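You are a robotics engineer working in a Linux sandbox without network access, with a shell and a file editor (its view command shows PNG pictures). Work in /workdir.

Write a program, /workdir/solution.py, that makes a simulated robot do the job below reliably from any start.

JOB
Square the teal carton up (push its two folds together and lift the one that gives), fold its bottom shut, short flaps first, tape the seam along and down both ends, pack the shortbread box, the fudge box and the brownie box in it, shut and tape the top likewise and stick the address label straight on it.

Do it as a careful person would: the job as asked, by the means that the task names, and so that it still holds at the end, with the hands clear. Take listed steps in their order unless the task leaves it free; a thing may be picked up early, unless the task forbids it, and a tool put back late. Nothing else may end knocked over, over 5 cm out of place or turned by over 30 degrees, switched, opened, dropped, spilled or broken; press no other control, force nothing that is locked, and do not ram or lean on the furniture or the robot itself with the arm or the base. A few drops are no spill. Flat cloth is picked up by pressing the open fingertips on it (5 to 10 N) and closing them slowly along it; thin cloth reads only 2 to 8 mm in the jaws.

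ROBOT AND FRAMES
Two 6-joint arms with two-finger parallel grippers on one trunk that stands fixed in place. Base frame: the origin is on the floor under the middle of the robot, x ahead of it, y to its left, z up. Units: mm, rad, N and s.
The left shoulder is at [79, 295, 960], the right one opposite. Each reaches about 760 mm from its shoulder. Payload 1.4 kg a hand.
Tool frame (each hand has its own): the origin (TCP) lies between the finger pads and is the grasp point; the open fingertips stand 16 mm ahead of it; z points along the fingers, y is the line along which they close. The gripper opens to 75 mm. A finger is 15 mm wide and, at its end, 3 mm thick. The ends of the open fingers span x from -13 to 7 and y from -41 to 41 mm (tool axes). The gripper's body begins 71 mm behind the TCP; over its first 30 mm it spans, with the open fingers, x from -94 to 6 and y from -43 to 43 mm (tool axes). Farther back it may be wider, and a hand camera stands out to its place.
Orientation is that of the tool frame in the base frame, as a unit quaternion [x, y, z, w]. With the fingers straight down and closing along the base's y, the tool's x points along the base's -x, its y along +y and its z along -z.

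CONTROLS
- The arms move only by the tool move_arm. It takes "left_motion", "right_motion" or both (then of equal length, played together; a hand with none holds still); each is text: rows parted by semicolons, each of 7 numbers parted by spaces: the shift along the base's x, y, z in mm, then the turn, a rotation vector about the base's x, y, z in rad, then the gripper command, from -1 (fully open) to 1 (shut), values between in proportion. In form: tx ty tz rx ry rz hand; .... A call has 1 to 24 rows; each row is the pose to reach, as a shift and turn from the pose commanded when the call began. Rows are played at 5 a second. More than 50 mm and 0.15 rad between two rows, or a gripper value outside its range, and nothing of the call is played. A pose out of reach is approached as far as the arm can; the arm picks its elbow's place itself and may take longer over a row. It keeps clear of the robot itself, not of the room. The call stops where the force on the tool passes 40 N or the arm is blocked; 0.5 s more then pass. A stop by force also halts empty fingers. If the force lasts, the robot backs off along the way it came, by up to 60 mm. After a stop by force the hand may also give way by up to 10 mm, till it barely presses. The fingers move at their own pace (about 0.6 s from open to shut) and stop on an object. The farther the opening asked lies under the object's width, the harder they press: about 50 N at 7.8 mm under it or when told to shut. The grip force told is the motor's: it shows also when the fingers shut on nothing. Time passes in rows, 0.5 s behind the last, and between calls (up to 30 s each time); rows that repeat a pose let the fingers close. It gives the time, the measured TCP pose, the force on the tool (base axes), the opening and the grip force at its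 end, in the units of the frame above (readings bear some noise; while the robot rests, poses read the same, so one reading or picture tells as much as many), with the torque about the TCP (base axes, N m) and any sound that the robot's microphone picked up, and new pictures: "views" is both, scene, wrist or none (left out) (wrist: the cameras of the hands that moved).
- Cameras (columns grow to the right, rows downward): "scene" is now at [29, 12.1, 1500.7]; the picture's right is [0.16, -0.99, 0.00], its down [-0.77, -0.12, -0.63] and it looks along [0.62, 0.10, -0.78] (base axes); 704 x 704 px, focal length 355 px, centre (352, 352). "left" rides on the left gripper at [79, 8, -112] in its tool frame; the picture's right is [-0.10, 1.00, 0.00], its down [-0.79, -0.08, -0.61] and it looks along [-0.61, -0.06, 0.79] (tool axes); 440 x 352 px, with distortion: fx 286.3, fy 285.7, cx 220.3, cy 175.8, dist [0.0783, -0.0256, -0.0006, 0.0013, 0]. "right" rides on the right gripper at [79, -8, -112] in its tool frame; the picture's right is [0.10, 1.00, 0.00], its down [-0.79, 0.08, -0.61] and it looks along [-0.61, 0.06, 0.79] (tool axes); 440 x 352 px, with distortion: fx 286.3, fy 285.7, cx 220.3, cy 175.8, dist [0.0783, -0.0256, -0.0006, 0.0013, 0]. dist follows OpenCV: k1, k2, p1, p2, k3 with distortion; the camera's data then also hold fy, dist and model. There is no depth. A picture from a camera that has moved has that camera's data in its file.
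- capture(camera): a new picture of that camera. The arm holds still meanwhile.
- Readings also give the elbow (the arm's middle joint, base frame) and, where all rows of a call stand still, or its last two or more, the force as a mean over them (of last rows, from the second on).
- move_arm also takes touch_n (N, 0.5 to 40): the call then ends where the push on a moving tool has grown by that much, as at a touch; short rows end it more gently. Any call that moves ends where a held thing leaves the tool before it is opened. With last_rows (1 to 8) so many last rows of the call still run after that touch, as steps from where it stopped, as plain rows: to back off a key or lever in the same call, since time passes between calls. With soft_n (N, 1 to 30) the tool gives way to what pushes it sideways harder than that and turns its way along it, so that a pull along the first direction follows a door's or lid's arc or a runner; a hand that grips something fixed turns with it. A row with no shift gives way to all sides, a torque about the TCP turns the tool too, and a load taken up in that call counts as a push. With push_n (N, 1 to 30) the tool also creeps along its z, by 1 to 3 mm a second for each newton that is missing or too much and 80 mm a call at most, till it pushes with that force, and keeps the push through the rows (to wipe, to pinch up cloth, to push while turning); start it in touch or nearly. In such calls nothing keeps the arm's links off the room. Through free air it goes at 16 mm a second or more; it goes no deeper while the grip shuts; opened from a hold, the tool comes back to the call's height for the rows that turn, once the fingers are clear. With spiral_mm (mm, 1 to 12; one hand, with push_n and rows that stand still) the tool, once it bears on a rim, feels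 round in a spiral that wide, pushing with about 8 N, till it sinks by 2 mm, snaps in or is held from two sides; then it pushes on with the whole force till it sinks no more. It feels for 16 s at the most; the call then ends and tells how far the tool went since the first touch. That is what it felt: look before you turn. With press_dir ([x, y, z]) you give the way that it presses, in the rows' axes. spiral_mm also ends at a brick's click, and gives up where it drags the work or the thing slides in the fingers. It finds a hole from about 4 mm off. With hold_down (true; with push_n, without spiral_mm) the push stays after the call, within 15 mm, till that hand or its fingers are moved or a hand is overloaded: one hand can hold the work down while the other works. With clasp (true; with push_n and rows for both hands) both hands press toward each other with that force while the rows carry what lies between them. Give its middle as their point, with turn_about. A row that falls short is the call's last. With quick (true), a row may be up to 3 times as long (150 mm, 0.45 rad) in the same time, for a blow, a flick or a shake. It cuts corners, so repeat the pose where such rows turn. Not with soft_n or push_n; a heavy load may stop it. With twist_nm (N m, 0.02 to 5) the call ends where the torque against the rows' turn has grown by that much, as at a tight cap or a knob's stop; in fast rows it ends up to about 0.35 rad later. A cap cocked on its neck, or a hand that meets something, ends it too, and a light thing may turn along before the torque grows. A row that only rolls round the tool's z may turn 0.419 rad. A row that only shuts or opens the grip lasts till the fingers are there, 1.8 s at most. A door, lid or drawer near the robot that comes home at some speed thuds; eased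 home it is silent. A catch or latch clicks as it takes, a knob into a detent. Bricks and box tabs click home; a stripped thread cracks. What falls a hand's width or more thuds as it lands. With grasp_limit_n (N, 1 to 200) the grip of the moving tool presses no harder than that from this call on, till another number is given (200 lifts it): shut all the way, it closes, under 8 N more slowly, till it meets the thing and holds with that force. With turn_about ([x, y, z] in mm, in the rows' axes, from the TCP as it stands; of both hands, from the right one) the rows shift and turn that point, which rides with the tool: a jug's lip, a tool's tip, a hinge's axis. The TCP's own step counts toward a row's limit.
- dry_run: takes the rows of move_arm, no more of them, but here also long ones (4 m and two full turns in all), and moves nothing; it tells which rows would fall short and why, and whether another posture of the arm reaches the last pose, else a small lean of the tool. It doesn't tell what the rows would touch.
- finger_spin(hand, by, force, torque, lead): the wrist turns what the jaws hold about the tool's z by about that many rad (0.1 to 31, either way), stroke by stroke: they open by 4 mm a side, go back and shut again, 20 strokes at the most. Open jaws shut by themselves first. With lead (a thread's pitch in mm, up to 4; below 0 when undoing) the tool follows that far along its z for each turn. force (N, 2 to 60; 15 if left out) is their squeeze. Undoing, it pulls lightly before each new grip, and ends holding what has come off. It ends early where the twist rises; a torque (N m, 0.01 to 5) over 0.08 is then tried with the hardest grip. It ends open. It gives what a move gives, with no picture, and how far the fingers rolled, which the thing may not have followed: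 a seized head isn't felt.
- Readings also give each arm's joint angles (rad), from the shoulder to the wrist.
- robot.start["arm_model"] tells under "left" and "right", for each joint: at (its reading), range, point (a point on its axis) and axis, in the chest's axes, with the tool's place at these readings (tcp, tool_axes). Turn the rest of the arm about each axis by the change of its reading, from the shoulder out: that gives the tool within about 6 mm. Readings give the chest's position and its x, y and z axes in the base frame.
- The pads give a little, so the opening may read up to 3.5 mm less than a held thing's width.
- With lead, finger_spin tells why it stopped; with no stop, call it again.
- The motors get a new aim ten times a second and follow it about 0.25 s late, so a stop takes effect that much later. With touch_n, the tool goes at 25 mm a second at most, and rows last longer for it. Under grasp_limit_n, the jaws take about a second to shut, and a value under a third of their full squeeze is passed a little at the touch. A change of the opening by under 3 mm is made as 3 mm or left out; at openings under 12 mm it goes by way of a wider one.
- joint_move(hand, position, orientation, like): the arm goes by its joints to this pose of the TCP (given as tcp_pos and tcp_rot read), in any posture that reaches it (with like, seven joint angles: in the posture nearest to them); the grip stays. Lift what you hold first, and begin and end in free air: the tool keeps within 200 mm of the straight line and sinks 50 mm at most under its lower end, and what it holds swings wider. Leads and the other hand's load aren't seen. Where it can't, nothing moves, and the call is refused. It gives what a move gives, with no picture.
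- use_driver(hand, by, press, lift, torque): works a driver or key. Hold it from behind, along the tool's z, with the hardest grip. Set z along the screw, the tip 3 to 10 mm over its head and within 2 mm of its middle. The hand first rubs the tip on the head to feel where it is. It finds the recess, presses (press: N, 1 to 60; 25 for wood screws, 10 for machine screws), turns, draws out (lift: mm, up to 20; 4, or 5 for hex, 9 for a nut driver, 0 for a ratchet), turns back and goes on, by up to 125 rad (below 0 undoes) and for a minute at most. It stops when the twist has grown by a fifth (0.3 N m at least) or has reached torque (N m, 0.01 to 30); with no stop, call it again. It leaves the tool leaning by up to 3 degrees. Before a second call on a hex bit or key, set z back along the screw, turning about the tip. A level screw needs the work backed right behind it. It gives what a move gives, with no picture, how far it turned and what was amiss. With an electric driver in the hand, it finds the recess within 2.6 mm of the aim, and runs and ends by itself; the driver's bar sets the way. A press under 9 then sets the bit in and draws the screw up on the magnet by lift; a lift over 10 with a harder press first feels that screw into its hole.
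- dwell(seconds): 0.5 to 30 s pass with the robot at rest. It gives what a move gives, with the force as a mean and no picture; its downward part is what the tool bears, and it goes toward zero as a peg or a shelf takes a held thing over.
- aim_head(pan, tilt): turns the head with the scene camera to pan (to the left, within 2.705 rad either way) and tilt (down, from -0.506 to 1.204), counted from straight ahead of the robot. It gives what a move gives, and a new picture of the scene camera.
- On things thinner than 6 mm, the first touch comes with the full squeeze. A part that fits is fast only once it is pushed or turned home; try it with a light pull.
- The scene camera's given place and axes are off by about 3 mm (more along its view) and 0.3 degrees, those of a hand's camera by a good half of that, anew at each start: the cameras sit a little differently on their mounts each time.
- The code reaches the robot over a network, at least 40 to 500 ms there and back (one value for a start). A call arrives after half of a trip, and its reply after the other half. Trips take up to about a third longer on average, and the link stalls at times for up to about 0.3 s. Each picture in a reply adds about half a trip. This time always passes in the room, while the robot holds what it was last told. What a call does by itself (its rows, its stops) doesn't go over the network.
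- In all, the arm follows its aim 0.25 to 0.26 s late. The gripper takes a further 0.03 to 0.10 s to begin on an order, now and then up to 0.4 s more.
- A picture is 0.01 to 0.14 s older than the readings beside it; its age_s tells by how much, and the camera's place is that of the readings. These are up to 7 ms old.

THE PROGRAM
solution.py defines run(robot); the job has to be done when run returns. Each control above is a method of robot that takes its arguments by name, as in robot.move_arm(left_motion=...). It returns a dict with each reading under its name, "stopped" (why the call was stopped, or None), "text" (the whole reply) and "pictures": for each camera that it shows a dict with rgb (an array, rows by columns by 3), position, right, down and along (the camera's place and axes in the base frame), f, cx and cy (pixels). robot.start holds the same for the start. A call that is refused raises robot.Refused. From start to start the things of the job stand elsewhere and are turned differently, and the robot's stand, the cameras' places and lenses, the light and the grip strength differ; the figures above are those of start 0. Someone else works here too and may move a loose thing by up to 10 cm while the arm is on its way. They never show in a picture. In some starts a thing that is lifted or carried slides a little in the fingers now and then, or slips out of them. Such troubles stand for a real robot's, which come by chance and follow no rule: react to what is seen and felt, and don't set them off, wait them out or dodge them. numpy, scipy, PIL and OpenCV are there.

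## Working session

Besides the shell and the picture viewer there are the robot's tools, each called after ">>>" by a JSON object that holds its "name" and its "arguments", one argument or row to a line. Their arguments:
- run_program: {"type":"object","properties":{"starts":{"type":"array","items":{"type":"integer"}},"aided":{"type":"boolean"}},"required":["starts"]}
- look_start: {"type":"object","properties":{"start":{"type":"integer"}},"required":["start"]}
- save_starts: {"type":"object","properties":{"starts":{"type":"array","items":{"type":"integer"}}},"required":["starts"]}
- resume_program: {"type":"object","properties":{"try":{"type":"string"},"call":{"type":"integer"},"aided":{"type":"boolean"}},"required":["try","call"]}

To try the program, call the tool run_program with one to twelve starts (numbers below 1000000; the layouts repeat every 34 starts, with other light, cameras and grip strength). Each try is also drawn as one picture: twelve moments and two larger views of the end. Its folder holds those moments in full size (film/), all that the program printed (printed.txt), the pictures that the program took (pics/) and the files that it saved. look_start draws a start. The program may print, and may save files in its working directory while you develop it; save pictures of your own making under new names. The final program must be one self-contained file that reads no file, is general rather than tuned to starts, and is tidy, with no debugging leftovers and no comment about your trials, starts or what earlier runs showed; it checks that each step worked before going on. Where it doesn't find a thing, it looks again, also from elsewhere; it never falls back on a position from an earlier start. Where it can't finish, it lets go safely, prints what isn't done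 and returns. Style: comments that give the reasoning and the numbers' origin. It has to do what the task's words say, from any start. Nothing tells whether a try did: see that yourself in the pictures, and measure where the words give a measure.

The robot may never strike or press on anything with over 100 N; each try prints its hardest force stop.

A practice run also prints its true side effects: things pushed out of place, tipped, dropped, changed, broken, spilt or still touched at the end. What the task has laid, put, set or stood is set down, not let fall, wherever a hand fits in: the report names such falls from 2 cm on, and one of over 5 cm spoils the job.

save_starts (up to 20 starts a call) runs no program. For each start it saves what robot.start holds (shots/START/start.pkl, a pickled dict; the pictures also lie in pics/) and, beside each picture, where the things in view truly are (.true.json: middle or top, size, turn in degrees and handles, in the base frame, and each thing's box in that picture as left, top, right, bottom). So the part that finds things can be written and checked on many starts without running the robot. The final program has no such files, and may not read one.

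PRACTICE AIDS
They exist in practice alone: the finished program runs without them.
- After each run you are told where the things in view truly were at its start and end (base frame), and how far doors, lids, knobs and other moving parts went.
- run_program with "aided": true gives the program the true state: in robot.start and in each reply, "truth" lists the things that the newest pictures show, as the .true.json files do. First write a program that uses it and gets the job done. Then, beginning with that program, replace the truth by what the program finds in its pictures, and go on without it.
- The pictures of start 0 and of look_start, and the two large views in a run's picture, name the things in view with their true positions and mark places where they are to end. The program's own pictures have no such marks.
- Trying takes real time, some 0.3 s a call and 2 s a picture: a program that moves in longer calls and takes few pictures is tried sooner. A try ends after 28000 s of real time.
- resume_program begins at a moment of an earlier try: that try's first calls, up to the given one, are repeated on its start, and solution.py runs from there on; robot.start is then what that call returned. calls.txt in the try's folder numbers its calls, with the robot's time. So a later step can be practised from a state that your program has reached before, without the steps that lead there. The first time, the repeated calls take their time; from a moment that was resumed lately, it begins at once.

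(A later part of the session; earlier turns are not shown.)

```bash
cd /workdir; cat v2/h_job.py
```

```text
# ----------------------------------------------------------------- the job

# At rest the hands are out to the sides, and the scene camera sees the whole table.
REST = {hand: Key(*forward(hand, vec(1.15 * SIDE[hand], -0.1, 1.7, 1.1, 0, 0))) for hand in HANDS}
UNKNOWN = Block((600, 0, TABLE + 45), np.eye(3), (800, 1600, 90))  # whatever may lie on the table


class Job:
    def __init__(self, robot):
        self.arms = Arms(robot)
        self.eyes = Eyes(self.arms)
        self.edge = self.c = self.station = self.gun_home = self.gun_work = None
        self.keep_clear = []  # where no box may lie
        self.places = {}  # x, y and yaw of what lies on the table
        self.packed = {}  # toward which end of the carton each box lies
        self.carried = {}  # for a hand that has lifted a box or the gun: its name and the grip's key

    # ---- moving about

    def things(self, *but):
        return [leaflets(self.edge)] + [b for name, place in self.places.items() if name not in but for b in solid(name, place)]

    def blocks(self, *but):
        return self.things(*but) + self.c.blocks()

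    def park(self, *hands, blocks=()):
        goals = {hand: REST[hand] for hand in hands or HANDS if norm(self.arms.goal[hand].p - REST[hand].p) > 1}
        if goals:
            travel(self.arms, self.blocks() + list(blocks), **goals)

    def reach(self, blocks=None, held=None, **goals):
        """Take hands to their keys, with the other one at rest."""
        for hand in set(HANDS) - set(goals):
            self.park(hand)
        travel(self.arms, blocks or self.blocks(), held, **goals)
        self.arms.settle(*goals)

    def put_back(self, hand):
        """What is in the jaws is set down where it was taken."""
        name, grip = self.carried[hand]
        held = gun_held() if name == 'tape gun' else box_held(box_at(name, *self.places[name]), grip)
        travel(self.arms, self.blocks(name), {hand: held}, **{hand: grip.but(70 * Z)})
        self.arms.move(10, **{hand: [grip.but(10 * Z), grip, grip.but(weight=0)]})
        free = grip.but(weight=0, width=min(75, self.arms.opening(hand) + 26))
        del self.carried[hand]
        self.arms.move(20, **{hand: [free] * 3 + [free.but(90 * Z)]})

    def let_go(self):
        """After trouble the hands relax, open and draw back along their fingers."""
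        for hand in HANDS:
            if hand in self.carried and self.arms.opening(hand) > 15:
                self.put_back(hand)
            elif norm(self.arms.goal[hand].p - REST[hand].p) > 1:
                self.carried.pop(hand, None)
                key = Key(*self.arms.pose(hand), min(75, self.arms.opening(hand) + 25))
                backs = [key.but(60 * part * unit(way)) for part in (1, 0.5) for way in (Z / 2 - key.R[:, 2], Z, -key.R[:, 2])]
                self.arms.move(12, **{hand: [key] * 3 + [k for k in backs if solve(hand, [k])[2][0] > 0][:1]})

    def attempt(self, step, *args, look=None, tries=4):
        """A step that went wrong is begun anew, after a fresh look."""
        for left in range(tries)[::-1]:
            try:
                return step(*args)
            except Trouble as trouble:
                if not left:
                    raise
                print('trying again:', trouble)
            self.let_go()
            (look or self.see_carton)()

    def hold(self, hand, width, what):
        """Check that the jaws have shut on something so thick; the pads give by up to 3.5 mm."""
        if not max(width - 6, 1) < self.arms.opening(hand) < width + 3:
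            raise Trouble('the %s is not in the jaws' % what)

    # ---- looking

    def look_at(self, x, y, height, distance, avoid=(), blocks=()):
        at, blocks = vec(x, y, TABLE + height), self.blocks() + [UNKNOWN, *blocks]
        hand, key = plan_look(at, distance, blocks, self.c.blocks() if self.c.turns and height < 100 else [], avoid)
        self.reach(blocks, **{hand: key})
        return self.eyes.look(hand)

    def locate(self, name):
        """The scene camera suggests where a thing lies, and a hand's camera confirms it; else that one searches the table.

        Glare may wash a thing out or fake one, so a doubtful sight counts only if one from elsewhere agrees.
        """
        model, _, height, size, _, turn = LOOKS[name]
        last = [(self.places.pop(name), 0.5)] if name in self.places else []
        self.park(blocks=[UNKNOWN])
        guesses, sights = find(self.eyes.look(), name, self.edge)[:3] + last, []
        sweep = [(self.edge + x, y) for y in (150, -100, -350, -550) for x in (100, 280)]
        while len(sights) < 16 and (guesses or sweep):
            guesses = [g for g in guesses if sum(norm((place - g[0])[:2]) < 30 for place, *_ in sights) < (3 if g[1] > 0.4 else 1)]
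            guesses.sort(key=lambda g: g[1])
            if guesses and (guesses[-1][1] > 0.35 or len(sweep) in (0, 8) and not sights):
                guess = guesses.pop()[0]
                earlier = [sight for sight in sights if norm((sight[0] - guess)[:2]) < 30]
                view = self.look_at(*guess[:2], height, 200 + 1.2 * size, [eye for *_, eye in earlier])
                place, share = fit(view, model, guess, 30, turn if name in BOXES else 0.3)
                share *= view.coverage(model(*place))
                agreeing = [(good, other) for other, good, _ in earlier if min(good, share) > 0.4 and norm((other - place)[:2]) < 8]
                if share > 0.7 or agreeing:
                    self.places[name] = max(agreeing + [(share, place)], key=lambda sight: sight[0])[1]
                    return
                sights.append((place if share > 0.4 else guess, share, view.eye))
                guesses += [(place, share)] * bool(share > 0.4)
            elif sweep:
                view = self.look_at(*sweep.pop(0), height, 330)
            else:
                break
            guesses += find(view, name, self.edge)[:1]
        place, share, _ = max(sights, key=lambda sight: sight[1], default=(None, 0, None))
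        if share < 0.45:
            raise Trouble('the %s was not found' % name)
        self.places[name] = place

    def look_again(self, hand, name, span=20, turn=0.15):
        """From just before the grip, where the arm's errors are nearly those of the grip itself."""
        model, view = handle_parts if name == 'tape gun' else LOOKS[name][0], self.eyes.look(hand)
        place, share = fit(view, model, self.places[name], span, turn)
        # Glare may wash out most of a thing, but the rest would hardly fit just there by chance.
        if share < (0.25 if norm((place - self.places[name])[:2]) < 12 else 0.45):
            raise Trouble('the %s has moved' % name)
        self.places[name] = place

    def watch(self, view):
        """Someone else may move a loose thing: one that shows better elsewhere is located anew, and a box put out of the way."""
        for name in [name for name in (*BOXES, 'tape gun') if name in self.places]:
            model, here = LOOKS[name][0], self.places[name]
            there, share = fit(view, model, here, 110, 0.5)
            if norm((there - here)[:2]) > 20 and share * view.coverage(model(*there)) > max(0.3, fit(view, model, here, 10, 0.1)[1] + 0.2):
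                self.places[name] = there
                self.locate(name)
                if name in BOXES:
                    self.clear_away(name, self.keep_clear)
                else:
                    self.choose_station(self.places[name][1])
                self.park()
                return True
        return False

    def see_carton(self, *states):
        """Find the carton near where it should be, in the one of these states that fits best."""
        states = states or [self.c]
        self.park(blocks=[b for c in states for b in c.blocks()])
        view = self.eyes.look()
        for span, turn in ((30, 0.2), (140, 0.7)):
            c, share = likeliest(view, states, span, turn)
            if share > 0.65:
                break
        if share < 0.5:
            self.c = states[0]
            raise Trouble('the carton does not look as it should')
        self.c = c
        return self.see_carton() if self.watch(view) else view

    def carton_unmoved(self):
        seen, share = fit_carton(self.eyes.look(), self.c, 12, 0.05)
        if share < 0.4 or norm(seen.middle - self.c.middle) > 10:
            raise Trouble('the carton has moved')

    def find_flat(self):
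        travel(self.arms, [UNKNOWN], **REST)
        view = self.eyes.look()
        self.edge = table_edge(view)
        found = find(view, 'carton', self.edge)
        if not found or found[0][1] < 0.5:
            raise Trouble('the flat carton was not found')
        self.c = flat_at(*found[0][0])
        return view

    def calibrate(self, views, blocks, near):
        """The hands are read up to 6 degrees off; their cameras' views of the flat carton tell by how much."""
        for hand in HANDS:
            for key in calibration_keys(hand, self.c, blocks, near):
                self.reach(blocks, **{hand: key})
                views.append(self.eyes.look(hand))
        self.park(blocks=blocks)
        self.carton_unmoved()
        self.c, shares = self.eyes.calibrate(views, self.c)
        views[1:] = [view for view, share in zip(views[1:], shares[1:]) if share > 0.3]
        if min(sum(view.camera == hand for view in views) for hand in HANDS) < 3:
            raise Trouble('the hands\' cameras disagree')

    def survey(self):
        self.arms.robot.aim_head(pan=-0.1, tilt=1.0)
        views = [self.find_flat()]
        self.calibrate(views, self.things() + [UNKNOWN], False)
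        for place, _ in find(views[0], 'tray', self.edge)[:1]:
            self.places['tray'] = place
        for name in ('label', *BOXES, 'tape gun'):
            self.locate(name)
        self.calibrate(views, self.blocks(), True)
        self.see_carton()
        self.choose_station(-np.inf)
        self.gun_work = work_place(self.places['tape gun'], [leaflets(self.edge)] + disc((*self.station[:2], TABLE), 150, 400))
        self.choose_station(self.places['tape gun'][1])

    def choose_station(self, gun_y):
        """The standing carton needs 160 mm all round, more toward the label's feeder and the gun's nose."""
        x = min(max(self.edge + 145, STATION[0]), self.edge + DEPTH - 130)
        y = max(min(STATION[1], self.places['label'][1] - 205), gun_y + 300)
        # With the seam pointing just past the left shoulder, the right wrist passes between the body and the left arm.
        self.station = vec(x, y, azimuth(vec(x, y, 0) - shoulder('left') - 60 * Y))

    # ---- making room

    def slide(self, hand, keys, force):
        """Press on a thing and draw it along, till the joints' readings show that the hand has gone the whole way."""
        arms, down = self.arms, -force * Z
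        arms.move(8, **{hand: [keys[0], keys[0].but(force=down)]})
        goal = arms.pose(hand)[0] + keys[-1].p - keys[0].p
        pull = 0.5 * force * unit(keys[-1].p - keys[0].p)  # card on the table rubs with about half of the load
        arms.move(8, **{hand: [key.but(force=down + pull) for key in keys[1:]]})
        for _ in range(4):
            miss = (goal - arms.pose(hand)[0]) * (1, 1, 0)
            if norm(miss) < 6 or miss @ pull < 0:
                break
            pull = pull + 0.06 * miss + 0.6 * unit(miss)
            arms.move(8, **{hand: [keys[-1].but(force=down + pull)] * 2})
        key = keys[-1].but(-miss)
        arms.move(12, **{hand: [key.but(force=down), key, key.but(40 * Z)]})

    def flat_stages(self, to):
        start, end = [vec(*c.middle[:2], c.yaw) for c in (self.c, to)]
        return [flat_at(*place) for place in np.linspace(start, end, 5)]

    def slide_flat(self, to):
        stages = self.flat_stages(to)
        hand, keys, _ = plan_press([c.middle for c in stages], [c.yaw - self.c.yaw for c in stages], 75, self.things(), [(-1.2, 1.2)])
        self.reach(**{hand: keys[0].but(40 * Z)})
        self.carton_unmoved()
        self.slide(hand, keys, 7)
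        self.see_carton(to)

    def draw_nearer(self, name):
        """A box beyond the jaws' reach is raked toward the robot."""
        hand, v, _ = plan_rake(box_at(name, *self.places[name]), self.things(name))
        self.reach(**{hand: rake_keys(box_at(name, *self.places[name]), *v)[0]})
        self.look_again(hand, name)
        self.arms.move(6, **{hand: rake_keys(box_at(name, *self.places[name]), *v)[1:]})
        self.places[name] -= 40 * X
        self.locate(name)

    def grab(self, hand, name, grip_of):
        """Take a box with 15 N, which doesn't dent it, and lift it just clear of the others."""
        self.reach(**{hand: grip_of(box_at(name, *self.places[name])).but(50 * Z)})
        self.look_again(hand, name)
        grip = grip_of(box_at(name, *self.places[name]))
        self.arms.move(10, **{hand: [grip.but(40 * Z), grip]})
        self.arms.move(options=dict(grasp_limit_n=15), **{hand: [grip.but(width=0)] * 7})
        self.hold(hand, BOXES[name][1], name)
        self.carried[hand] = [name, grip.but(width=0, weight=1.0)]
        self.arms.move(12, **{hand: grip.but(40 * Z, width=0, weight=1.0)})
        self.hold(hand, BOXES[name][1], name)

    def relay(self, name, keep_clear):
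        """Put a box out of the way, if possible where the right hand can take it for packing."""
        blocks, corner = self.blocks(name), (self.edge, self.places['tape gun'][1] - 40)
        plan = plan_relay(box_at(name, *self.places[name]), name, blocks, corner, keep_clear)
        if not plan:
            return self.draw_nearer(name)
        _, hand, way, v, spot = plan
        self.grab(hand, name, lambda box: pick_key(box, way, *v))
        put = box_key(spot, way, *v[:2]).but(weight=1.0)
        travel(self.arms, blocks, {hand: box_held(spot, put)}, **{hand: put.but(45 * Z)})
        self.arms.move(8, **{hand: [put, put.but(weight=0, force=-Z)]})
        self.hold(hand, BOXES[name][1], name)
        free = put.but(weight=0, width=75)
        self.carried.clear()
        self.arms.move(15, **{hand: [free] * 4 + [free.but(50 * Z)]})
        self.places[name] = vec(*spot.middle[:2], azimuth(spot.R[:, 0]))
        return self.look_again(hand, name, 35, 0.4)

    def meets(self, name, blocks):
        box = box_at(name, *self.places[name])
        outline = vec([box.at(x, y, 0) for x in np.linspace(-0.5, 0.5, 4) * box.size[0] for y in (-26, 26)]) * (1, 1, 0) + TABLE * Z
        return any(b.distance(outline).min() < 4 for b in blocks)

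    def clear_away(self, name, blocks):
        for _ in range(5):
            self.attempt(lambda: self.meets(name, blocks) and self.relay(name, blocks), look=lambda: self.locate(name))

    def gun_room(self):
        """What the gun sweeps when it is turned."""
        return [b for place in np.linspace(self.places['tape gun'], self.gun_work, 4) for b in solid('tape gun', place)]

    def make_room(self):
        """The flat carton is laid where both hands get at it, and no box stays where it is going to move."""
< truncated lines 294-477 >
...) | (angle < passed[-5] + rad(2))).all():  # the boxes may stop a flap a little sooner
                break
            if angle.mean() < rad(60):  # so far the pushes are mostly level, and any difference would slide the carton
                angle[:] = angle.mean()
            push = np.clip(push + 4 * (aim - angle) * (turn > 0), 2, np.where(angle > rad(125), 6, 9))
            aim, lever = np.minimum(angle + rad(13), OVERBENT), np.clip(lever + (LEVER - reach) / 2, 42, 75)
            arms.move(10, **{hand: short_key(c, hand, aim[i], push[i], v, lever[i]) for i, hand in enumerate(HANDS)})
        arms.wait(8)
        keys = {hand: [short_key(c, hand, rad(a), 0, v) for a in (125, 100, 70)] for hand in HANDS}
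        arms.move(20, **{hand: k + [k[-1].but(70 * Z)] for hand, k in keys.items()})
        if angle.min() < rad(110):
            raise Trouble('a short flap did not go down')
        self.c = folded(c, HANDS, np.pi / 2).but(shear=np.pi / 2).moved_to(c.middle)
        self.see_carton()

    def fold(self):
        self.attempt(self.centre)
        for wall in HANDS:
            self.attempt(self.bend, wall)
        self.attempt(lambda: (self.centre(2), self.fold_short()))
        self.attempt(self.centre)
        self.bend_long()

    def bend_long(self):
        """The long flaps have to lean in so far that the open jaws can straddle both."""
        for wall in long_walls(self.c)[::-1]:
            if self.c.flaps[upper_end(self.c), wall] < rad(36):
                self.attempt(self.bend, wall)

    # ---- taping

    def grip_gun(self, key):
        self.arms.move(15, right=[key.but(up * Z, width=48, weight=0) for up in (50, 0)])
        self.arms.jaws('right', 0, grasp_limit_n=200)
        self.hold('right', HANDLE.size[1], 'tape gun')
        if self.gun_home is None:
            self.gun_home = self.places['tape gun']

    def pivot_gun(self, to):
        self.reach(right=plan_pivot(self.places['tape gun'], to, self.blocks('tape gun'))[0][0].but(70 * Z, width=48))
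        before = self.places['tape gun']
        self.look_again('right', 'tape gun')
        # The handle's ends hardly show from here, so only what is seen across it counts.
        along = heading(before[2])
        self.places['tape gun'] -= ((self.places['tape gun'] - before) @ along) * along
        keys = plan_pivot(self.places['tape gun'], to, self.blocks('tape gun'))[0]
        self.grip_gun(keys[0])
        self.arms.move(20, right=keys)
        self.arms.jaws('right', 48)
        self.arms.move(right=keys[-1].but(80 * Z, width=48))
        self.places['tape gun'] = to

    def take_gun(self):
        if norm((self.places['tape gun'] - self.gun_work) / (25, 25, 0.2)) > 1:
            self.pivot_gun(self.gun_work)
        self.reach(right=gun_key(*gun_at(*self.places['tape gun'])).but(80 * Z, width=48, weight=0))
        self.look_again('right', 'tape gun')
        key = gun_key(*gun_at(*self.places['tape gun']))
        self.grip_gun(key)
        self.carried['right'] = ['tape gun', key]
        self.arms.move(18, right=[key.but(weight=2.5)] + [key.but(up * Z) for up in (10, 20, 100)])
        travel(self.arms, self.blocks('tape gun'), {'right': gun_held()}, right=tape_key(self.c, vec(-WALL - 50, 0, -LEG), rad(80)))
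        self.hold('right', HANDLE.size[1], 'tape gun')

    def shut_long(self):
        """The left hand's two fingertips straddle both long flaps, press them down and keep them there."""
        arms, things = self.arms, self.things('tape gun')
        travel(arms, self.blocks('tape gun'), left=plan_seam(self.c, things)[0].but(40 * Z, force=ZERO))
        arms.settle('left')
        seen, share = fit_carton(self.eyes.look('left'), self.c, 15, 0.05)
        if share > 0.6:
            self.c = seen
        if np.ptp(long_edges(self.c)) > 66:
            raise Trouble('the long flaps stand too far apart')
        keys = plan_seam(self.c, things)
        arms.move(10, left=keys[0].but(28 * Z, force=ZERO))
        arms.settle('left')
        arms.move(10, left=keys[0].but(force=ZERO))
        arms.move(8, left=keys)
        shut = folded(self.c, WALLS, np.pi / 2)
        seen, share = likeliest(self.eyes.look(), [shut] + [folded(shut, [wall], rad(40)) for wall in long_walls(shut)], 25, 0.1)
        if share < 0.65 or seen.flaps != shut.flaps or abs(arms.pose('left')[0][2] - keys[-1].p[2] + 5) > 12:
            raise Trouble('the long flaps are not shut')
        self.c = seen

    def run_tape(self):
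        """Up the right end, along the seam and down the left end; the roller's touches tell where the faces are.

        Tells whether the tape was heard to unroll on all three, and the roller kept to its way.
        """
        arms, c, things = self.arms, self.c, self.things('tape gun')
        roller, first, press = Roller(arms, c), rad(85), -5 * Z
        for push in (3.5, 4.5, 5.5):
            for gap in (15, 6):
                roller.go(-WALL - gap, -LEG, first, free='xz')
            roller.go(-WALL, -LEG, first, push * X, 'z')
            start = roller.place()[0]
            roller.go(start, -25, first, push * X, 'z')
            roller.go(start, -2, first, push * X)
            if roller.has_heard('rip'):
                break
            roller.go(-WALL - 15, -2, first)
        else:
            raise Trouble('the tape does not stick')
        # It is lifted round the corner, since pressing on that would push the carton away.
        roller.go(start - 1, -2, first)
        for x, z, force in ((0, 18, ZERO), (16, 18, ZERO), (16, ROLLER, press / 2), (16, ROLLER, press)):
            roller.go(start + x, z, first + x / 460, force, 'x')
        for x, pitch in ((-75, 95), (-45, 105)):
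            roller.go(x, ROLLER, rad(pitch), press, 'x')
        # The tape holds the flaps now; the left hand makes way, and steadies the carton against the tape's pull.
        off = arms.goal['left'].but(force=ZERO)
        roller.insist(8, left=[off, off.but(30 * Z)])
        steady = plan_steady(c, things)[0]
        off = steady.but(force=ZERO)
        travel(arms, things + c.blocks(), left=off.but(25 * Z))
        roller.insist(6, left=[off, steady])
        end = start + 2 * WALL
        for x, pitch in ((0, rad(118)), (40, rad(132)), (75, LAST_PITCH)):
            roller.go(x, ROLLER, pitch, press, 'x')
        top = roller.place()[2] - ROLLER
        roller.go(end - 24, ROLLER, LAST_PITCH, press)
        good = roller.has_heard('rip') and abs(top) < 10 and abs(roller.place()[1]) < 12
        for x, z, free in ((-22, 15, 'x'), (4, 15, 'xz'), (4, -10, 'xz')):
            roller.go(end + x, top + z, LAST_PITCH, free=free)
        for z in (-10, -18, -26):
            roller.go(end, top + z, LAST_PITCH, -2.5 * X, 'z')
            wall = roller.place()[0]
            roller.go(wall, top + z, LAST_PITCH, -4 * X, 'z')
            if roller.place()[2] < top - 2:
                break
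            roller.go(end + 4, top + z, LAST_PITCH)  # it has climbed onto the lid
        end = wall
        for z in (-30, 2 - LEG):
            roller.go(end, top + z, LAST_PITCH, -4 * X)
        good = good and roller.has_heard('rip') and roller.place()[2] < top + 15 - LEG
        # Tipping the gun back brings its blade onto the tape.
        for pitch in rad([138, 130, 122, 114, 106]):
            roller.go(end, top + 2 - LEG, pitch, -4 * X)
            if roller.has_heard('snap'):
                break
        roller.go(end + 10, -LEG, pitch + rad(8))
        roller.go(WALL + 40, -LEG, pitch + rad(8))
        roller.go(WALL + 40, 60, rad(110), step=15)
        roller.go(-200, 70, rad(80), step=25)
        roller.insist(35, left=[off, off.but(30 * Z)])
        self.park('left')
        return good

    def tape(self):
        """A strip that doesn't both feel and look right gets a second one over it."""
        def look():
            self.see_carton(self.c, *[folded(self.c, long_walls(self.c), rad(angle)) for angle in (35, 90)])
            self.locate('tape gun')

        def strip():
            self.bend_long()
            self.take_gun()
            self.shut_long()
            felt = self.run_tape()
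            self.put_back('right')
            return felt, taped(self.see_carton(), self.c)
        if not all(self.attempt(strip, look=look)) and not any(self.attempt(strip, look=look)):
            raise Trouble('the tape does not lie well')

    def put_gun_back(self):
        self.attempt(self.pivot_gun, self.gun_home, look=lambda: self.locate('tape gun'))

    # ---- turning over and packing

    def see_tumbled(self, *states):
        """Lying and standing, the carton has nearly the same outline; a second view from elsewhere tells them apart."""
        self.park(blocks=[b for c in states for b in c.blocks()])
        view = self.eyes.look()
        states = [fit_carton(view, c, 90, 0.5)[0] for c in states]
        side = self.look_at(*states[0].middle[:2], 110, 380, [view.eye], [b for c in states for b in c.blocks()])
        self.c = max(states, key=lambda c: side.likeness(carton_parts(c), lambda points: points[None], 3)[0])
        self.see_carton()

    def lay_down(self):
        c = self.c
        to = c.but(turns=2, yaw=self.station[2] - rad(16)).moved_to(self.station + (5, 30, 0))  # so that a hand gets at its upper flap
        keys = plan_lay_down(c, to, self.things())[0]
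        self.reach(**{hand: k[0] for hand, k in keys.items()})
        self.carton_unmoved()
        self.arms.move(8, **{hand: k[1:3] for hand, k in keys.items()})
        self.c = to
        self.arms.move(4, **{hand: k[3] for hand, k in keys.items()})
        self.arms.wait(1.5)
        self.arms.move(4, **{hand: k[4] for hand, k in keys.items()})
        self.arms.move(8, **{hand: k[5:] for hand, k in keys.items()})

    def stand_upright(self):
        to = self.c.but(turns=3, yaw=self.station[2]).moved_to(self.station)
        hand, keys, *_ = plan_upright(self.c, to, self.things())
        self.grip_flap(hand, keys)
        self.arms.move(15, **{hand: keys[3:10]})
        self.c = to
        self.hold(hand, CARD, 'flap')
        self.arms.move(6, **{hand: keys[10]})
        self.arms.move(15, **{hand: keys[11:12] * 2 + keys[12:]})

    def turn_over(self):
        self.choose_station(self.places['tape gun'][1])
        for turns, tumble in ((1, self.lay_down), (2, self.stand_upright)):
            def look():
                self.see_tumbled(*[self.c.but(turns=now).moved_to(self.c.middle) for now in (turns, turns + 1)])

            def quarter_turn():
                if self.c.turns == turns:
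                    tumble()
                    look()
                if self.c.turns == turns:
                    raise Trouble('the carton did not turn over')
            self.attempt(quarter_turn, look=look)

    def pack_box(self, name):
        arms, c = self.arms, self.c
        ends = [-self.packed['fudge box']] if name == 'brownie box' else [1, -1]
        for _ in range(4):
            box = box_at(name, *self.places[name])
            (take, end), v, margin = plan_pack(c, box, name, ends, self.things(name))
            if margin.min() > 5:
                break
            self.relay(name, disc(c.middle, 150, 400))
        self.grab('right', name, lambda box: pack_grip(box, name, take, *v))
        keys = [k.but(weight=1.0) for k in pack_keys(c, name, end, *v)]
        travel(arms, self.blocks(name), {'right': box_held(box, pack_grip(box, name, take, *v))}, right=keys[0])
        arms.settle('right')
        self.hold('right', box.size[1], name)
        arms.move(10, right=keys[1:])
        if arms.pose('right')[0][2] > keys[-1].p[2] + 12:
            arms.move(10, right=keys[-2::-1])
            raise Trouble('the %s did not go down in the carton' % name)
        keys = [k.but(weight=0, width=box.size[1] + 7) for k in keys[::-1]]
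        self.carried.clear()
        arms.move(12, right=keys[:1] * 4 + keys[1:])
        del self.places[name]
        self.packed[name] = end
        self.see_carton()

    def pack(self):
        self.attempt(self.centre)
        for name in BOXES:
            self.attempt(self.pack_box, name, look=lambda: (self.see_carton(), self.locate(name)))

    # ---- labelling

    def take_label(self):
        self.locate('label')
        label = label_at(*self.places['label'])
        side, dip, _ = plan_label(label, self.c, self.things('label') + solid('label', self.places['label'])[:1])
        key = pinch_key(label, side, dip)
        self.reach(left=key.but(-40 * key.R[:, 2]))
        self.arms.move(8, left=key)
        self.arms.jaws('left', 0, grasp_limit_n=200)
        self.arms.move(6, left=peel_keys(label, key))
        return side

    def lay_label(self):
        side = self.take_label()
        keys = lay_keys(self.c, side, LAYING)
        self.reach(held={'left': vec([[0, 0, z, 25] for z in (25, 60)])}, left=keys[0])
        self.arms.move(5, left=keys[1:])
        keys = [k.but(width=10) for k in lay_keys(self.c, side, ((78, 8), (100, 10), (120, 50)))]
        self.arms.move(5, left=keys[:1] * 3 + keys[1:])
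        return self.see_label()

    def see_label(self):
        """Where the label lies on the lid."""
        view, aim = self.see_carton(), label_place(self.c)

        def label(x, y, yaw):
            return Block((x, y, aim.middle[2]), spin(2, yaw), aim.size)
        for _ in range(2):
            place, share = fit(view, lambda *v: [(label(*v), 'white', '')], vec(*aim.middle[:2], self.c.yaw), 40, 0.5)
            if share > 0.65:  # the shiny tape alone fits up to a half
                return label(*place)
            view = self.look_at(*aim.middle[:2], aim.middle[2] - TABLE, 260, [view.eye])
        raise Trouble('the label is not on the carton')

    def stick_label(self):
        label = self.attempt(self.lay_label)
        points = [label.at(x, 0, 0) for x in (30, 0, -30)]
        hand, keys, _ = plan_press(points, [0] * 3, 26, self.things(), [(self.c.yaw - 0.3, self.c.yaw + 0.3)], ['left'])
        self.reach(**{hand: keys[0].but(30 * Z)})
        for key in keys:
            self.arms.move(8, **{hand: [key.but(15 * Z), key, key.but(force=-6 * Z), key.but(force=-6 * Z), key, key.but(15 * Z)]})
        askew = abs(np.degrees(azimuth(self.see_label().R[:, 0]) - self.c.yaw))
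        self.park()
        if askew > 8:
            raise Trouble('the label sticks askew by %d degrees' % askew)

    def steps(self):
        return [('look the table over', lambda: self.attempt(self.survey, look=self.find_flat, tries=3)), ('make room', self.make_room), ('square the carton up', self.square),
                ('fold the bottom', self.fold), ('tape the bottom', self.tape), ('turn the carton over', self.turn_over),
                ('pack the boxes', self.pack), ('fold the top', self.fold), ('tape the top', self.tape),
                ('put the tape gun back', self.put_gun_back), ('stick the label on', self.stick_label)]
```

```bash
cd /workdir; sed -n 290,480p v2/h_job.py
```

```text
        return [b for place in np.linspace(self.places['tape gun'], self.gun_work, 4) for b in solid('tape gun', place)]

    def make_room(self):
        """The flat carton is laid where both hands get at it, and no box stays where it is going to move."""
        x, y, _ = self.station
        gun = self.places['tape gun']
        flat = flat_at(min(x, 475, self.edge + DEPTH - 142), max(gun[1] + 290, y - 75, -235), -np.pi / 2)
        # The hands need room to the left of the flat carton and in front of it; behind the standing one they don't reach.
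        zones = (flat.middle, (270, 425, 200)), (flat.middle - 150 * X, (130, 220, 200)), ((x + 150, y, TABLE), (300, 320, 200))
        keep_clear = disc((x, y, TABLE), 165, 200) + self.gun_room() + [Block(middle, np.eye(3), size) for middle, size in zones]
        slides = 0
        for _ in range(12):
            # Pressed by two fingertips, the carton follows only roughly; after two tries, less will do.
            laid = norm(self.c.middle - flat.middle) < 16 + 7 * slides and abs(self.c.yaw - flat.yaw) < rad(7 + 3 * slides)
            swept = [] if laid else [Block(c.middle, c.R, (362, 255, 200)) for c in self.flat_stages(flat)[1:]]
            in_way = [name for name in BOXES if self.meets(name, swept or keep_clear)]
            if in_way:
                self.clear_away(in_way[0], swept + keep_clear)
                self.see_carton()
            elif swept:
                self.attempt(self.slide_flat, flat)
                slides += 1
            else:
                self.keep_clear = keep_clear
                return
        raise Trouble('there is no room for the carton')

    # ---- squaring up

    def pry_flap(self):
        """Under the edge of the upper bottom flap there is a gap of 5 mm: the lower finger feels for it and wedges it up."""
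        arms, c = self.arms, with_flap(self.c, 0)
        keys, lift, _ = plan_pry(c, self.things())
        self.reach(**{hand: k[0] for hand, k in keys.items()})
        self.carton_unmoved()
        R = keys['right'][0].R
        ahead, edge, normal = c.R[:, 1], flap_edge(c, 0), raised(c, lift)[1]

        def low(p, force=ZERO, width=PRY_WIDTH):
            return lower_finger(p, R, width, force)

        def tip():
            return arms.pose('right')[0] - low(ZERO).p

        def against(push):
            """The left hand takes up the level part of the right one's push, so that the carton doesn't slide."""
            level = -(push @ ahead) * ahead
            return hold.but(force=hold.force + level, torque=cross((edge - hold.p) * (1, 1, 0), level) / 1000)
        hold, top = keys['left'][1].but(force=-HOLD_N * Z), edge + 12 * ahead + CARD * Z
        arms.move(20, left=hold.but(10 * Z, force=ZERO), right=low(top + 12 * Z))
        arms.move(6, left=against(2 * ahead), right=[low(top), low(top - 3 * Z, -1.5 * Z)])
        # Where the finger meets the flap's face gives the height; where it then meets its edge, the distance.
        up = (tip() - top)[2]
        start = (edge - 12 * ahead) * (1, 1, 0) + (TABLE + CARD + up) * Z
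        arms.move(10, right=[low(top + (up + 8) * Z), low(start + 16 * Z), low(start)])
        arms.move(5, right=low(start + 20 * ahead - (tip() - start)[2] * Z))
        p = tip()
        shift = ((p - edge) @ ahead) * ahead + up * Z
        arms.move(5, right=[low(p, 2 * ahead), low(p + 3 * Z, 2.5 * ahead + Z)])
        angles = rad(np.arange(0, 60, 0.5))
        heights = [flap_edge(c, a) @ normal for a in angles]
        for _ in range(10):
            angle = np.interp((tip() - shift) @ normal, heights, angles)
            if angle > rad(27):
                break
            push = max(arms.push('right') @ normal + 2, 3.5)
            arms.move(left=against(push * normal), right=[low(shift + flap_edge(c, angle) + (6 + 26 * angle) * R[:, 2], push * normal)] * 2)
        shift -= 2 * Z
        bend, further, loose, away = [k.but(shift) for k in keys['right'][3:]]
        shutting = [low(shift + flap_edge(c, angle) + 20 * R[:, 2], 5 * normal, width) for width in (PRY_WIDTH, 18, 4)]
        arms.move(6, dict(grasp_limit_n=45), left=[against(5 * normal)] * 3 + [hold], right=shutting + [bend] * 4)
        self.hold('right', CARD + 4, 'flap')
        # Held bent for some seconds, the flap stays up by itself.
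        arms.move(10, right=further)
        arms.wait(6)
        off = hold.but(force=ZERO)
        arms.move(12, right=[loose.but(width=0)] * 2 + [loose] * 2 + [away])
        arms.move(12, left=[off, off.but(40 * Z)])
        self.see_carton(with_flap(c, RAISED), with_flap(c, RAISED / 2))
        if -self.c.flaps[BOTTOM, 'back'] < ENOUGH:
            raise Trouble('the flap did not stay up')

    def swing(self):
        """The left hand pushes its fold toward the other one, which the right hand lifts by the flap next to it."""
        arms = self.arms
        if self.c.shear < rad(15) and -self.c.flaps[BOTTOM, 'back'] < ENOUGH:
            self.pry_flap()
        c = self.c
        swing, side, _ = plan_swing(c, self.things())
        keys, entry, (dip, skew) = swing_keys(c, swing, side), entry_keys(c, *swing[3:5], side), swing[3:5]
        first = keys['left'][0].but(force=ZERO)
        self.reach(left=first.but(40 * Z), right=entry[0])
        self.carton_unmoved()
        arms.move(8, left=[first.but(10 * Z), first, first.but(force=-6 * Z * (c.shear < rad(15)))])
        arms.move(10, dict(grasp_limit_n=45), right=entry[1:] + entry[-1:] * 4)
        self.hold('right', CARD + 2, 'flap')
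        arms.move(10, **keys)
        self.hold('right', CARD, 'flap')
        # The folds spring back, so they are bent well past square and held there.
        self.c = c = swing_stages(with_flap(c, 0), swing)[-1]
        keys, off = overbend_keys(c, dip, skew, side), arms.goal['left'].but(force=ZERO)
        arms.move(10, left=off, right=keys[0])
        arms.move(left=[off.but(10 * Z - 45 * off.R[:, 2]), off.but(60 * Z - 130 * off.R[:, 2])])
        self.park('left')
        arms.move(10, right=keys[1:])
        arms.wait(8)
        self.c = c = c.but(shear=np.pi / 2)
        key = flap_key(c, dip, skew, side)
        arms.move(10, right=key)
        self.hold('right', CARD, 'flap')
        self.stand(key, dip, skew, side)

    def square(self):
        def look():
            """A carton that has left the jaws may lie more or less open, or stand already."""
            lying = self.c.but(turns=0, yaw=-np.pi / 2 if self.c.turns else self.c.yaw, flaps=None)
            states = [with_flap(lying.but(shear=rad(shear)), RAISED) for shear in (2, 25, 45, 65, 85)] + [lying.but(shear=rad(2))]
            self.see_tumbled(*[c.moved_to(self.c.middle) for c in states + [lying.but(turns=1, shear=rad(85), yaw=self.station[2])]])
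        self.attempt(lambda: self.c.turns or self.swing(), look=look, tries=5)

    def stand(self, key, dip, skew, side):
        arms, (x, y, yaw) = self.arms, self.station
        to = self.c.but(turns=1, yaw=yaw + np.pi).moved_to(vec(x, y))
        keys = stand_keys(self.c, key, to, dip, skew, side)[0]
        arms.move(25, right=keys[:-1])
        arms.move(8, right=keys[-1])
        key = keys[-1].but(force=ZERO, width=50)
        arms.move(15, right=[key.but(width=0), key.but(width=30), key, key.but(-90 * key.R[:, 2])])
        # Half a turn later the carton looks the same, but the flap that was held is now that of the near wall.
        c = folded(to.but(yaw=yaw), ['front'], -0.55 * dip)
        self.see_carton(*[c.but(shear=rad(shear)).moved_to(to.middle) for shear in (88, 78)])

    # ---- folding

    def grip_flap(self, hand, keys):
        self.reach(**{hand: keys[0]})
        self.carton_unmoved()
        self.arms.move(15, dict(grasp_limit_n=45), **{hand: keys[1:2] + keys[2:3] * 5})
        self.hold(hand, CARD, 'flap')

    def centre(self, slack=1):
        """The standing carton is drawn to the station by a flap."""
        to = self.c.but(yaw=self.station[2]).moved_to(self.station)
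        for _ in range(3):
            if norm(self.c.middle - to.middle) < 18 * slack and abs(self.c.yaw - to.yaw) < rad(4) * slack:
                return
            hand, keys, *_ = plan_drag(self.c, to, self.things())
            self.grip_flap(hand, keys)
            self.arms.move(12, **{hand: keys[3:9]})
            self.arms.move(15, **{hand: [keys[9]] * 2 + keys[10:]})
            self.c = to.but(flaps=self.c.flaps)
            self.see_carton()

    def bend(self, wall):
        """A flap keeps 0.58 of the angle at which it was held for some seconds."""
        arms, c = self.arms, self.c
        hand, side, _, v = plan_bend(c, wall, self.things())
        keys = bend_keys(c, wall, v, side)
        self.grip_flap(hand, keys)
        for key, angle in zip(keys[3:8], np.linspace(c.flaps[upper_end(c), wall], v[2], 6)[1:]):
            with suppress(Short):  # the wrist may be kept a little way off the robot's plate
                arms.move(12, **{hand: key})
            caught = norm(arms.pose(hand)[0] - key.p) > 18
            if caught:
                angle -= rad(12)
                break
        arms.wait(4 if wall in HANDS else 9)
        self.c = folded(c, [wall], max(0.58 * angle, c.flaps[upper_end(c), wall]))
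        self.hold(hand, CARD, 'flap')
        rest, loose, away = bend_keys(c, wall, (*v[:2], self.c.flaps[upper_end(c), wall] / 0.58), side)[8:]
        arms.move(15, **{hand: [rest, loose, loose, away]})
        if caught:
            raise Trouble('a flap could not be bent')
        self.see_carton()

    def fold_short(self):
        """Both short flaps are pushed far into the carton, so that they come to rest level."""
        arms, c = self.arms, self.c
        v = plan_short(c, self.things())[0]
        self.reach(**{hand: short_key(c, hand, 0, 0, v) for hand in HANDS})
        self.carton_unmoved()
        push, aim, lever = np.full(2, SHORT_NM * 1000 / LEVER), np.full(2, rad(42)), np.full(2, LEVER)
        arms.move(10, **{hand: [short_key(c, hand, rad(24), 0, v), short_key(c, hand, aim[0], 0.8 * push[0], v)] for hand in HANDS})
        passed = [np.zeros(2)] * 4
        for turn in range(20):
            angle, reach = np.transpose([short_state(c, hand, arms.pose(hand)[0]) for hand in HANDS])
            passed.append(angle.copy())
            if ((angle > OVERBENT - rad(5)) | (angle < passed[-5] + rad(2))).all():  # the boxes may stop a flap a little sooner
                break
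            if angle.mean() < rad(60):  # so far the pushes are mostly level, and any difference would slide the carton
                angle[:] = angle.mean()
```

```bash
cd /workdir; sed -n 1,150p v2/e_steps.py
```

```text
# ------------------------------------------------------------ squaring up

def flap_hand(c, dip, skew, side):
    """The right hand pointing along the back wall's bottom flap when that is raised by dip.

    Its camera is on the right, unless the carton is turned so far left that the wrist can't roll there.
    """
    along = c.R @ vec(0, np.cos(dip), -np.sin(dip))
    return axes(along * np.cos(skew) - c.R[:, 0] * np.sin(skew), x=c.R[:, 0] * side)


def lower_finger(p, R, width, force=ZERO):
    """The key that puts the tip of the lower finger at p."""
    return Key(p + R[:, 1] * np.sign(R[2, 1]) * width / 2, R, width, force)


PRY_X = -75.0  # along the back wall's flap, from its middle: here the front wall's flap lies flat beneath it, 5 mm lower
GRIP_X, GRIP_REACH = -10.0, 25.0


def crease(c, x=GRIP_X):
    return c.at(*(c.rise + (x, -RIM['long'], CARD / 2)))


def raised(c, dip):
    """Unit vectors out along the back wall's bottom flap, and off its outer face."""
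    return c.R @ vec(0, -np.cos(dip), np.sin(dip)), c.R @ vec(0, np.sin(dip), np.cos(dip))


def flap_edge(c, angle, x=PRY_X):
    out, off = raised(c, angle)
    return crease(c, x) + FLAP * out - CARD / 2 * off


def flap_key(c, dip, skew, side, x=GRIP_X, reach=GRIP_REACH, width=0.0):
    return Key(crease(c, x) + reach * raised(c, dip)[0], flap_hand(c, dip, skew, side), width)


def pick_flap_keys(c, v, side):
    """The left hand holds the flat carton down; the right wedges the upper flap's edge up, bends it and takes it."""
    turn, dip, lift, x, y = v
    z = heading(turn, dip)
    hold = Key(c.at(x, y, CARD), axes(z, y=cross(Z, z)), 75)
    R = flap_hand(c, lift, 0, side)
    right = [lower_finger(flap_edge(c, 0) + 12 * c.R[:, 1] + 60 * Z, R, PRY_WIDTH)]
    for angle, over in ((0, 6), (rad(27), 20)):
        right.append(lower_finger(flap_edge(c, angle) + over * R[:, 2], R, PRY_WIDTH, 6 * raised(c, lift)[1]))
    right += [flap_key(c, angle, 0, side, PRY_X, 55).but(torque=-LONG_NM * c.R[:, 0]) for angle in (lift, rad(60))]
    right += [flap_key(c, lift, 0, side, PRY_X, reach, 44) for reach in (55, 84)]
    return {'left': [hold.but(60 * Z)] + [hold.but(force=-HOLD_N * Z - 5 * c.R[:, 1])] * 6, 'right': right}


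def entry_keys(c, lift, skew, side):
    """The jaws slide over the raised flap, and close in as they near the table."""
    now = -c.flaps[BOTTOM, 'back']
    way = (now, 92, 50), (now, 68, 50), (0.8 * now + 0.2 * lift, 48, 40), ((now + lift) / 2, GRIP_REACH, 22), (lift, GRIP_REACH, 0)
    return [flap_key(c, angle, skew, side, reach=reach, width=width).but(R=flap_hand(c, lift, skew, side)) for angle, reach, width in way]


RAISED, ENOUGH = rad(34), rad(22)  # how far the flap stays up after prying, and how far it has to for the jaws
HOLD_N = 16.0
PRY_WIDTH = 36.0
LONG_NM = 0.4


def swing_stages(c, v):
    """The carton as the left fold is pushed toward the right one and that rises."""
    shears = np.linspace(max(c.shear, rad(4)), rad(104), 11)
    parts = np.clip(shears / rad(80) - 0.3, 0, 1)
    shifts = np.outer(parts - parts[0], c.R @ vec(v[5], v[6], 0))
    return [c.but(x=c.x + x, y=c.y + y, shear=shear) for shear, (x, y, _) in zip(shears, shifts)]


def swing_keys(c, v, side):
    turn, dip0, dip1, lift, skew = v[:5]
    left, right = [], []
    for now in swing_stages(c, v):
        wall = c.R @ now.rise / SHORT
        push = (5 - 1.1 * now.shear) * cross(c.R[:, 1], wall)
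        z = heading(turn, dip0 + (dip1 - dip0) * min(1, now.shear / rad(80)))
        left.append(Key(now.at(-LONG / 2, -20, 0) + 28 * wall - 5 * unit(push), axes(z, x=cross(z, Z)), 0, push))
        key = flap_key(now, lift, skew, side)
        right.append(key.but(force=-push, torque=cross(left[-1].p - key.p, -push) / 1000))
    return {'left': left, 'right': right}


def overbend_stages(c):
    return [c.but(shear=s) for s in np.linspace(c.shear, rad(135), 4)]


def overbend_keys(c, lift, skew, side):
    keys = []
    for now in overbend_stages(c):
        key, force = flap_key(now, lift, skew, side), -5 * Z - c.R[:, 0] * (now.shear < rad(125))
        keys.append(key.but(force=force, torque=cross(now.at(-70, -RIM['long'], 0) - key.p, force) / 1000))
    return keys


def with_flap(c, dip):
    return c.but(flaps={**c.flaps, (BOTTOM, 'back'): -dip})


def camera_side(c):
    return 1 if inverse('right', crease(c), flap_hand(c, rad(55), 0, 1))[1] > 0.15 else -1


def plan_pry(c, things):
    def margins(v):
        keys = pick_flap_keys(c, v, camera_side(c))
        return np.r_[rate(keys, things, table=False), 45 - v[4] / 3, 25 + v[3] / 4, 90 - 85 * v[2], 30 * v[1]]
    v, margin = best(margins, [*rad([-65, 70, 45]), 20, 10], [*rad([-110, 42, 35]), -30, -20], [*rad([-20, 85, 55]), 80, 45])
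    return pick_flap_keys(c, v, camera_side(c)), v[2], margin


def plan_swing(c, things):
    side = camera_side(c)

    def margins(v):
        stages = swing_stages(c, v)
        keys = {h: k[::2] for h, k in swing_keys(c, v, side).items()}
        bent = overbend_stages(stages[-1])
        walls = np.vstack([s.panels()[name].corners() for s in bent[1::2] for name in ('left', (TOP, 'left'), (BOTTOM, 'left'))])
        return np.r_[rate(keys, things, lambda i: [stages[2 * i].panels()[n] for n in ('left', (BOTTOM, 'left'), (BOTTOM, 'front'))], 35),
                     rate({'right': entry_keys(c, *v[3:5], side)[:1] + overbend_keys(stages[-1], *v[3:5], side)[1::2]}, things),
                     min(b.distance(walls).min() for b in things), v[5] - 25, 50 - abs(v[6]) / 2]
    swing, margin = best(margins, [*rad([-70, 70, 42, 35, 0]), 70, 0], [*rad([-100, 38, 28, 28, -30]), 0, 0], [*rad([-35, 85, 70, 50, 30]), 100, 40])
    return swing, side, margin


# ------------------------------------------------------------- standing up

def hanging(c, key):
    """Corners of a carton held by its flap, in the tool's axes."""
    return (np.vstack([b.corners() for b in c.blocks()]) - key.p) @ key.R


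def stand_keys(c, key, to, dip, skew, side):
    """Half a turn of the wrist swings the carton from lying to hanging by its flap, with that end up."""
    flap = with_flap(to, 0.7 * dip).panels()[BOTTOM, 'back']
    along = -flap.R[:, 1]
    R = axes(along * np.cos(skew) - to.R[:, 0] * np.sin(skew), x=to.R[:, 0] * side)
    end = Key(flap.at(0, GRIP_REACH - FLAP / 2, 0) + GRIP_X * to.R[:, 0], R)
    corners = np.vstack([hanging(with_flap(c, dip), key), hanging(with_flap(c, dip - rad(25)), key)])
    q0, q1 = solve('right', [key, end])[0]
    keys = [key.but(25 * Z)]
    for part in np.linspace(0, 1, 9):
        R = forward('right', q0 + (q1 - q0) * part)[1]
        p = key.p + (end.p - key.p) * part
```

```bash
cd /workdir; sed -n 1,150p v2/b_arms.py; tail -c 300 solution.py | head -c 100
```

```text
# ------------------------------------------------------------------ motion
# The joints are springs with dry friction. Both were measured from the readings:
# a row is commanded beyond its aim by the friction's lag and by the deflection
# that makes the wanted force, so forces need no sensor.

STIFFNESS = vec(80, 80, 80, 10, 10, 10)  # N m / rad
LAG = vec(4.5, 13, 10, 11, 9, 8) / 1000  # rad


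class Short(Trouble):
    """A row was not played to its end."""


class Key:
    """A pose to pass, the jaws' opening there, and the force (N) and torque (N m) to exert.

    weight (N) is what the hand carries besides, at centre in the tool's axes.
    """

    weight, centre = 0.0, ZERO

    def __init__(self, p, R, width=0.0, force=ZERO, torque=ZERO, weight=0.0, centre=ZERO):
        self.p, self.R, self.width = vec(p), R, float(width)
        self.force, self.torque, self.weight, self.centre = vec(force), vec(torque), weight, centre

    def load(self):
        lift = self.weight * Z
        return np.concatenate([self.force + lift, self.torque + cross(self.R @ self.centre, lift) / 1000])

    def but(self, shift=ZERO, **changes):
        return Key(**{**vars(self), 'p': self.p + shift, **changes})

    def towards(self, other, part):
        mix = {k: v + (getattr(other, k) - v) * part for k, v in vars(self).items() if k != 'R'}
        return Key(R=from_vector(to_vector(other.R @ self.R.T) * part) @ self.R, **mix)


def solve(hand, keys):
    """Joint angles at the keys, those to command for the keys' forces, and the room left to the limits."""
    q, room = inverse(hand, vec([k.p for k in keys]), vec([k.R for k in keys]))
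    load = vec([k.load() for k in keys])
    if not load.any():
        return q, q, room
    aim = q + (jacobian(hand, q) @ load[..., None])[..., 0] / STIFFNESS
    # The elbow must not be commanded through the stretched posture, at 0.24 rad.
    limit = np.minimum(np.minimum(aim - RANGE[:, 0], RANGE[:, 1] - aim).min(-1), aim[:, 2] - 0.35)
    return q, aim, np.minimum(room, limit)


class Arms:
    """Both arms, moved in true poses: the readings are corrected by the joints' zero errors."""

    def __init__(self, robot):
        self.robot = robot
        self.reading = dict(robot.start)
        self.zero = {h: np.zeros(6) for h in HANDS}
        self.bias = {h: np.zeros(6) for h in HANDS}
        self.commanded, self.goal, self.drift = {}, {}, {}
        for hand in HANDS:
            self.restart(hand, self.opening(hand))

    def restart(self, hand, width):
        """Take the measured pose as the commanded one, as the robot does after a stop."""
        R = Rotation.from_quat(self.reading[hand + '_tcp_rot']).as_matrix()
        self.commanded[hand] = vec(self.reading[hand + '_tcp_pos']), R
        self.goal[hand] = Key(*self.pose(hand), width)
        self.drift[hand] = np.zeros(6)

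    def note(self, reply):
        self.reading.update(reply)
        return reply

    def read_joints(self, hand):
        j, s = self.reading[hand + '_joint angles'], SIDE[hand]
        return vec(-s * j[0], j[1], j[3], j[4], s * (j[5] - np.pi / 2), -s * j[6])

    def joints(self, hand):
        return self.read_joints(hand) + self.zero[hand]

    def pose(self, hand):
        return forward(hand, self.joints(hand))

    def opening(self, hand):
        return self.reading[hand + '_grip_width']

    def push(self, hand):
        """The force at the fingertips, from how far the joints are sprung; the wrist's tell it best."""
        q, aim, _ = solve(hand, [self.goal[hand]])
        torque = STIFFNESS * (aim[0] - self.joints(hand))
        doubt = STIFFNESS * LAG
        return np.linalg.lstsq(jacobian(hand, q[0])[:, :3] / doubt[:, None], torque / doubt, rcond=None)[0]

    def wait(self, seconds):
        self.note(self.robot.dwell(seconds=seconds))

    def rows(self, hand, keys):
        """TCP poses to command for the keys, and which way each joint's friction then acts."""
        q, aim, room = solve(hand, [self.goal[hand]] + keys)
        if room[1:].min() < min(room[0], 0) - 0.02:
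            raise Trouble('a pose is out of the %s arm\'s reach' % hand)
        drift = [self.drift[hand]]
        for change in np.diff(q, axis=0):
            drift.append(np.clip(drift[-1] + change / 0.003, -1, 1))
        aim = aim[1:] - self.zero[hand] + self.bias[hand] + vec(drift[1:]) * LAG
        p, R = forward(hand, np.clip(aim, RANGE[:, 0] + 0.01, RANGE[:, 1] - 0.01))
        return p - AHEAD * R[..., 2], R, drift[1:]

    def move(self, step=35.0, options=None, **paths):
        """Take one or both hands through their keys, in step with each other, at most step mm a row."""
        paths = {h: [p] if isinstance(p, Key) else list(p) for h, p in paths.items()}
        count = max(map(len, paths.values()))
        paths = {h: [self.goal[h]] + p + p[-1:] * (count - len(p)) for h, p in paths.items()}
        pieces = np.ones(count)
        for keys in paths.values():
            for i, (a, b) in enumerate(zip(keys, keys[1:])):
                pieces[i] = max(pieces[i], norm(b.p - a.p) / step, norm(to_vector(b.R @ a.R.T)) * 300 / step,
                                norm(b.force - a.force) / 2.5, abs(b.width - a.width) / 20)
        paths = {h: [a.towards(b, (j + 1) / n) for a, b, n in zip(keys, keys[1:], np.ceil(pieces - 1e-6))
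                     for j in range(int(n))] for h, keys in paths.items()}
        rows = {h: list(zip(*self.rows(h, keys), keys)) for h, keys in paths.items()}
        self.keep_within_limits(rows)
        for first in range(0, len(next(iter(rows.values()))), 24):
            self.play({h: r[first:first + 24] for h, r in rows.items()}, options or {})

    def keep_within_limits(self, rows):
        """Halve the rows that would pass move_arm's 50 mm or 0.15 rad."""
        i = 0
        while i < len(next(iter(rows.values()))):
            before = {h: r[i - 1][:2] if i else self.commanded[h] for h, r in rows.items()}
            steps = {h: (r[i][0] - before[h][0], to_vector(r[i][1] @ before[h][1].T)) for h, r in rows.items()}
            if all(norm(shift) < 49 and norm(turn) < 0.148 for shift, turn in steps.values()):
                i += 1
                continue
            for h, (shift, turn) in steps.items():
                rows[h].insert(i, (before[h][0] + shift / 2, from_vector(turn / 2) @ before[h][1]) + rows[h][i][2:])

    def play(self, rows, options):
        motion = {}
        for hand, part in rows.items():
            p0, R0 = self.commanded[hand]
            lines = [(*(p - p0), *to_vector(R @ R0.T), np.clip(1 - k.width / 37.5, -1, 1)) for p, R, _, k in part]
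            motion[hand + '_motion'] = ';'.join(' '.join('%.4f' % v for v in line) for line in lines)
        reply = self.note(self.robot.move_arm(**motion, **options))
        short = re.findall(r'(\w+) hand out of reach.*?row (\d+).*?short by ([\d.]+) mm and ([\d.]+) rad', reply['text'])
        for hand, part in rows.items():
            part = [self.commanded[hand]] + part[:min([int(row) for _, row, *_ in short], default=24)]
            (p0, R0, *_), (p, R, self.drift[hand], self.goal[hand]) = part[-2:]
            # A row that falls short is the call's last, and stays commanded as far as it got.
c\xcc\xcc\xcdG\xc0r\xc0\x00\x00\x00\x00\x00G@\x93\x1cfffffe\x8c\x0fleft_mean force\x94]\x94(G\xbf\xf
```

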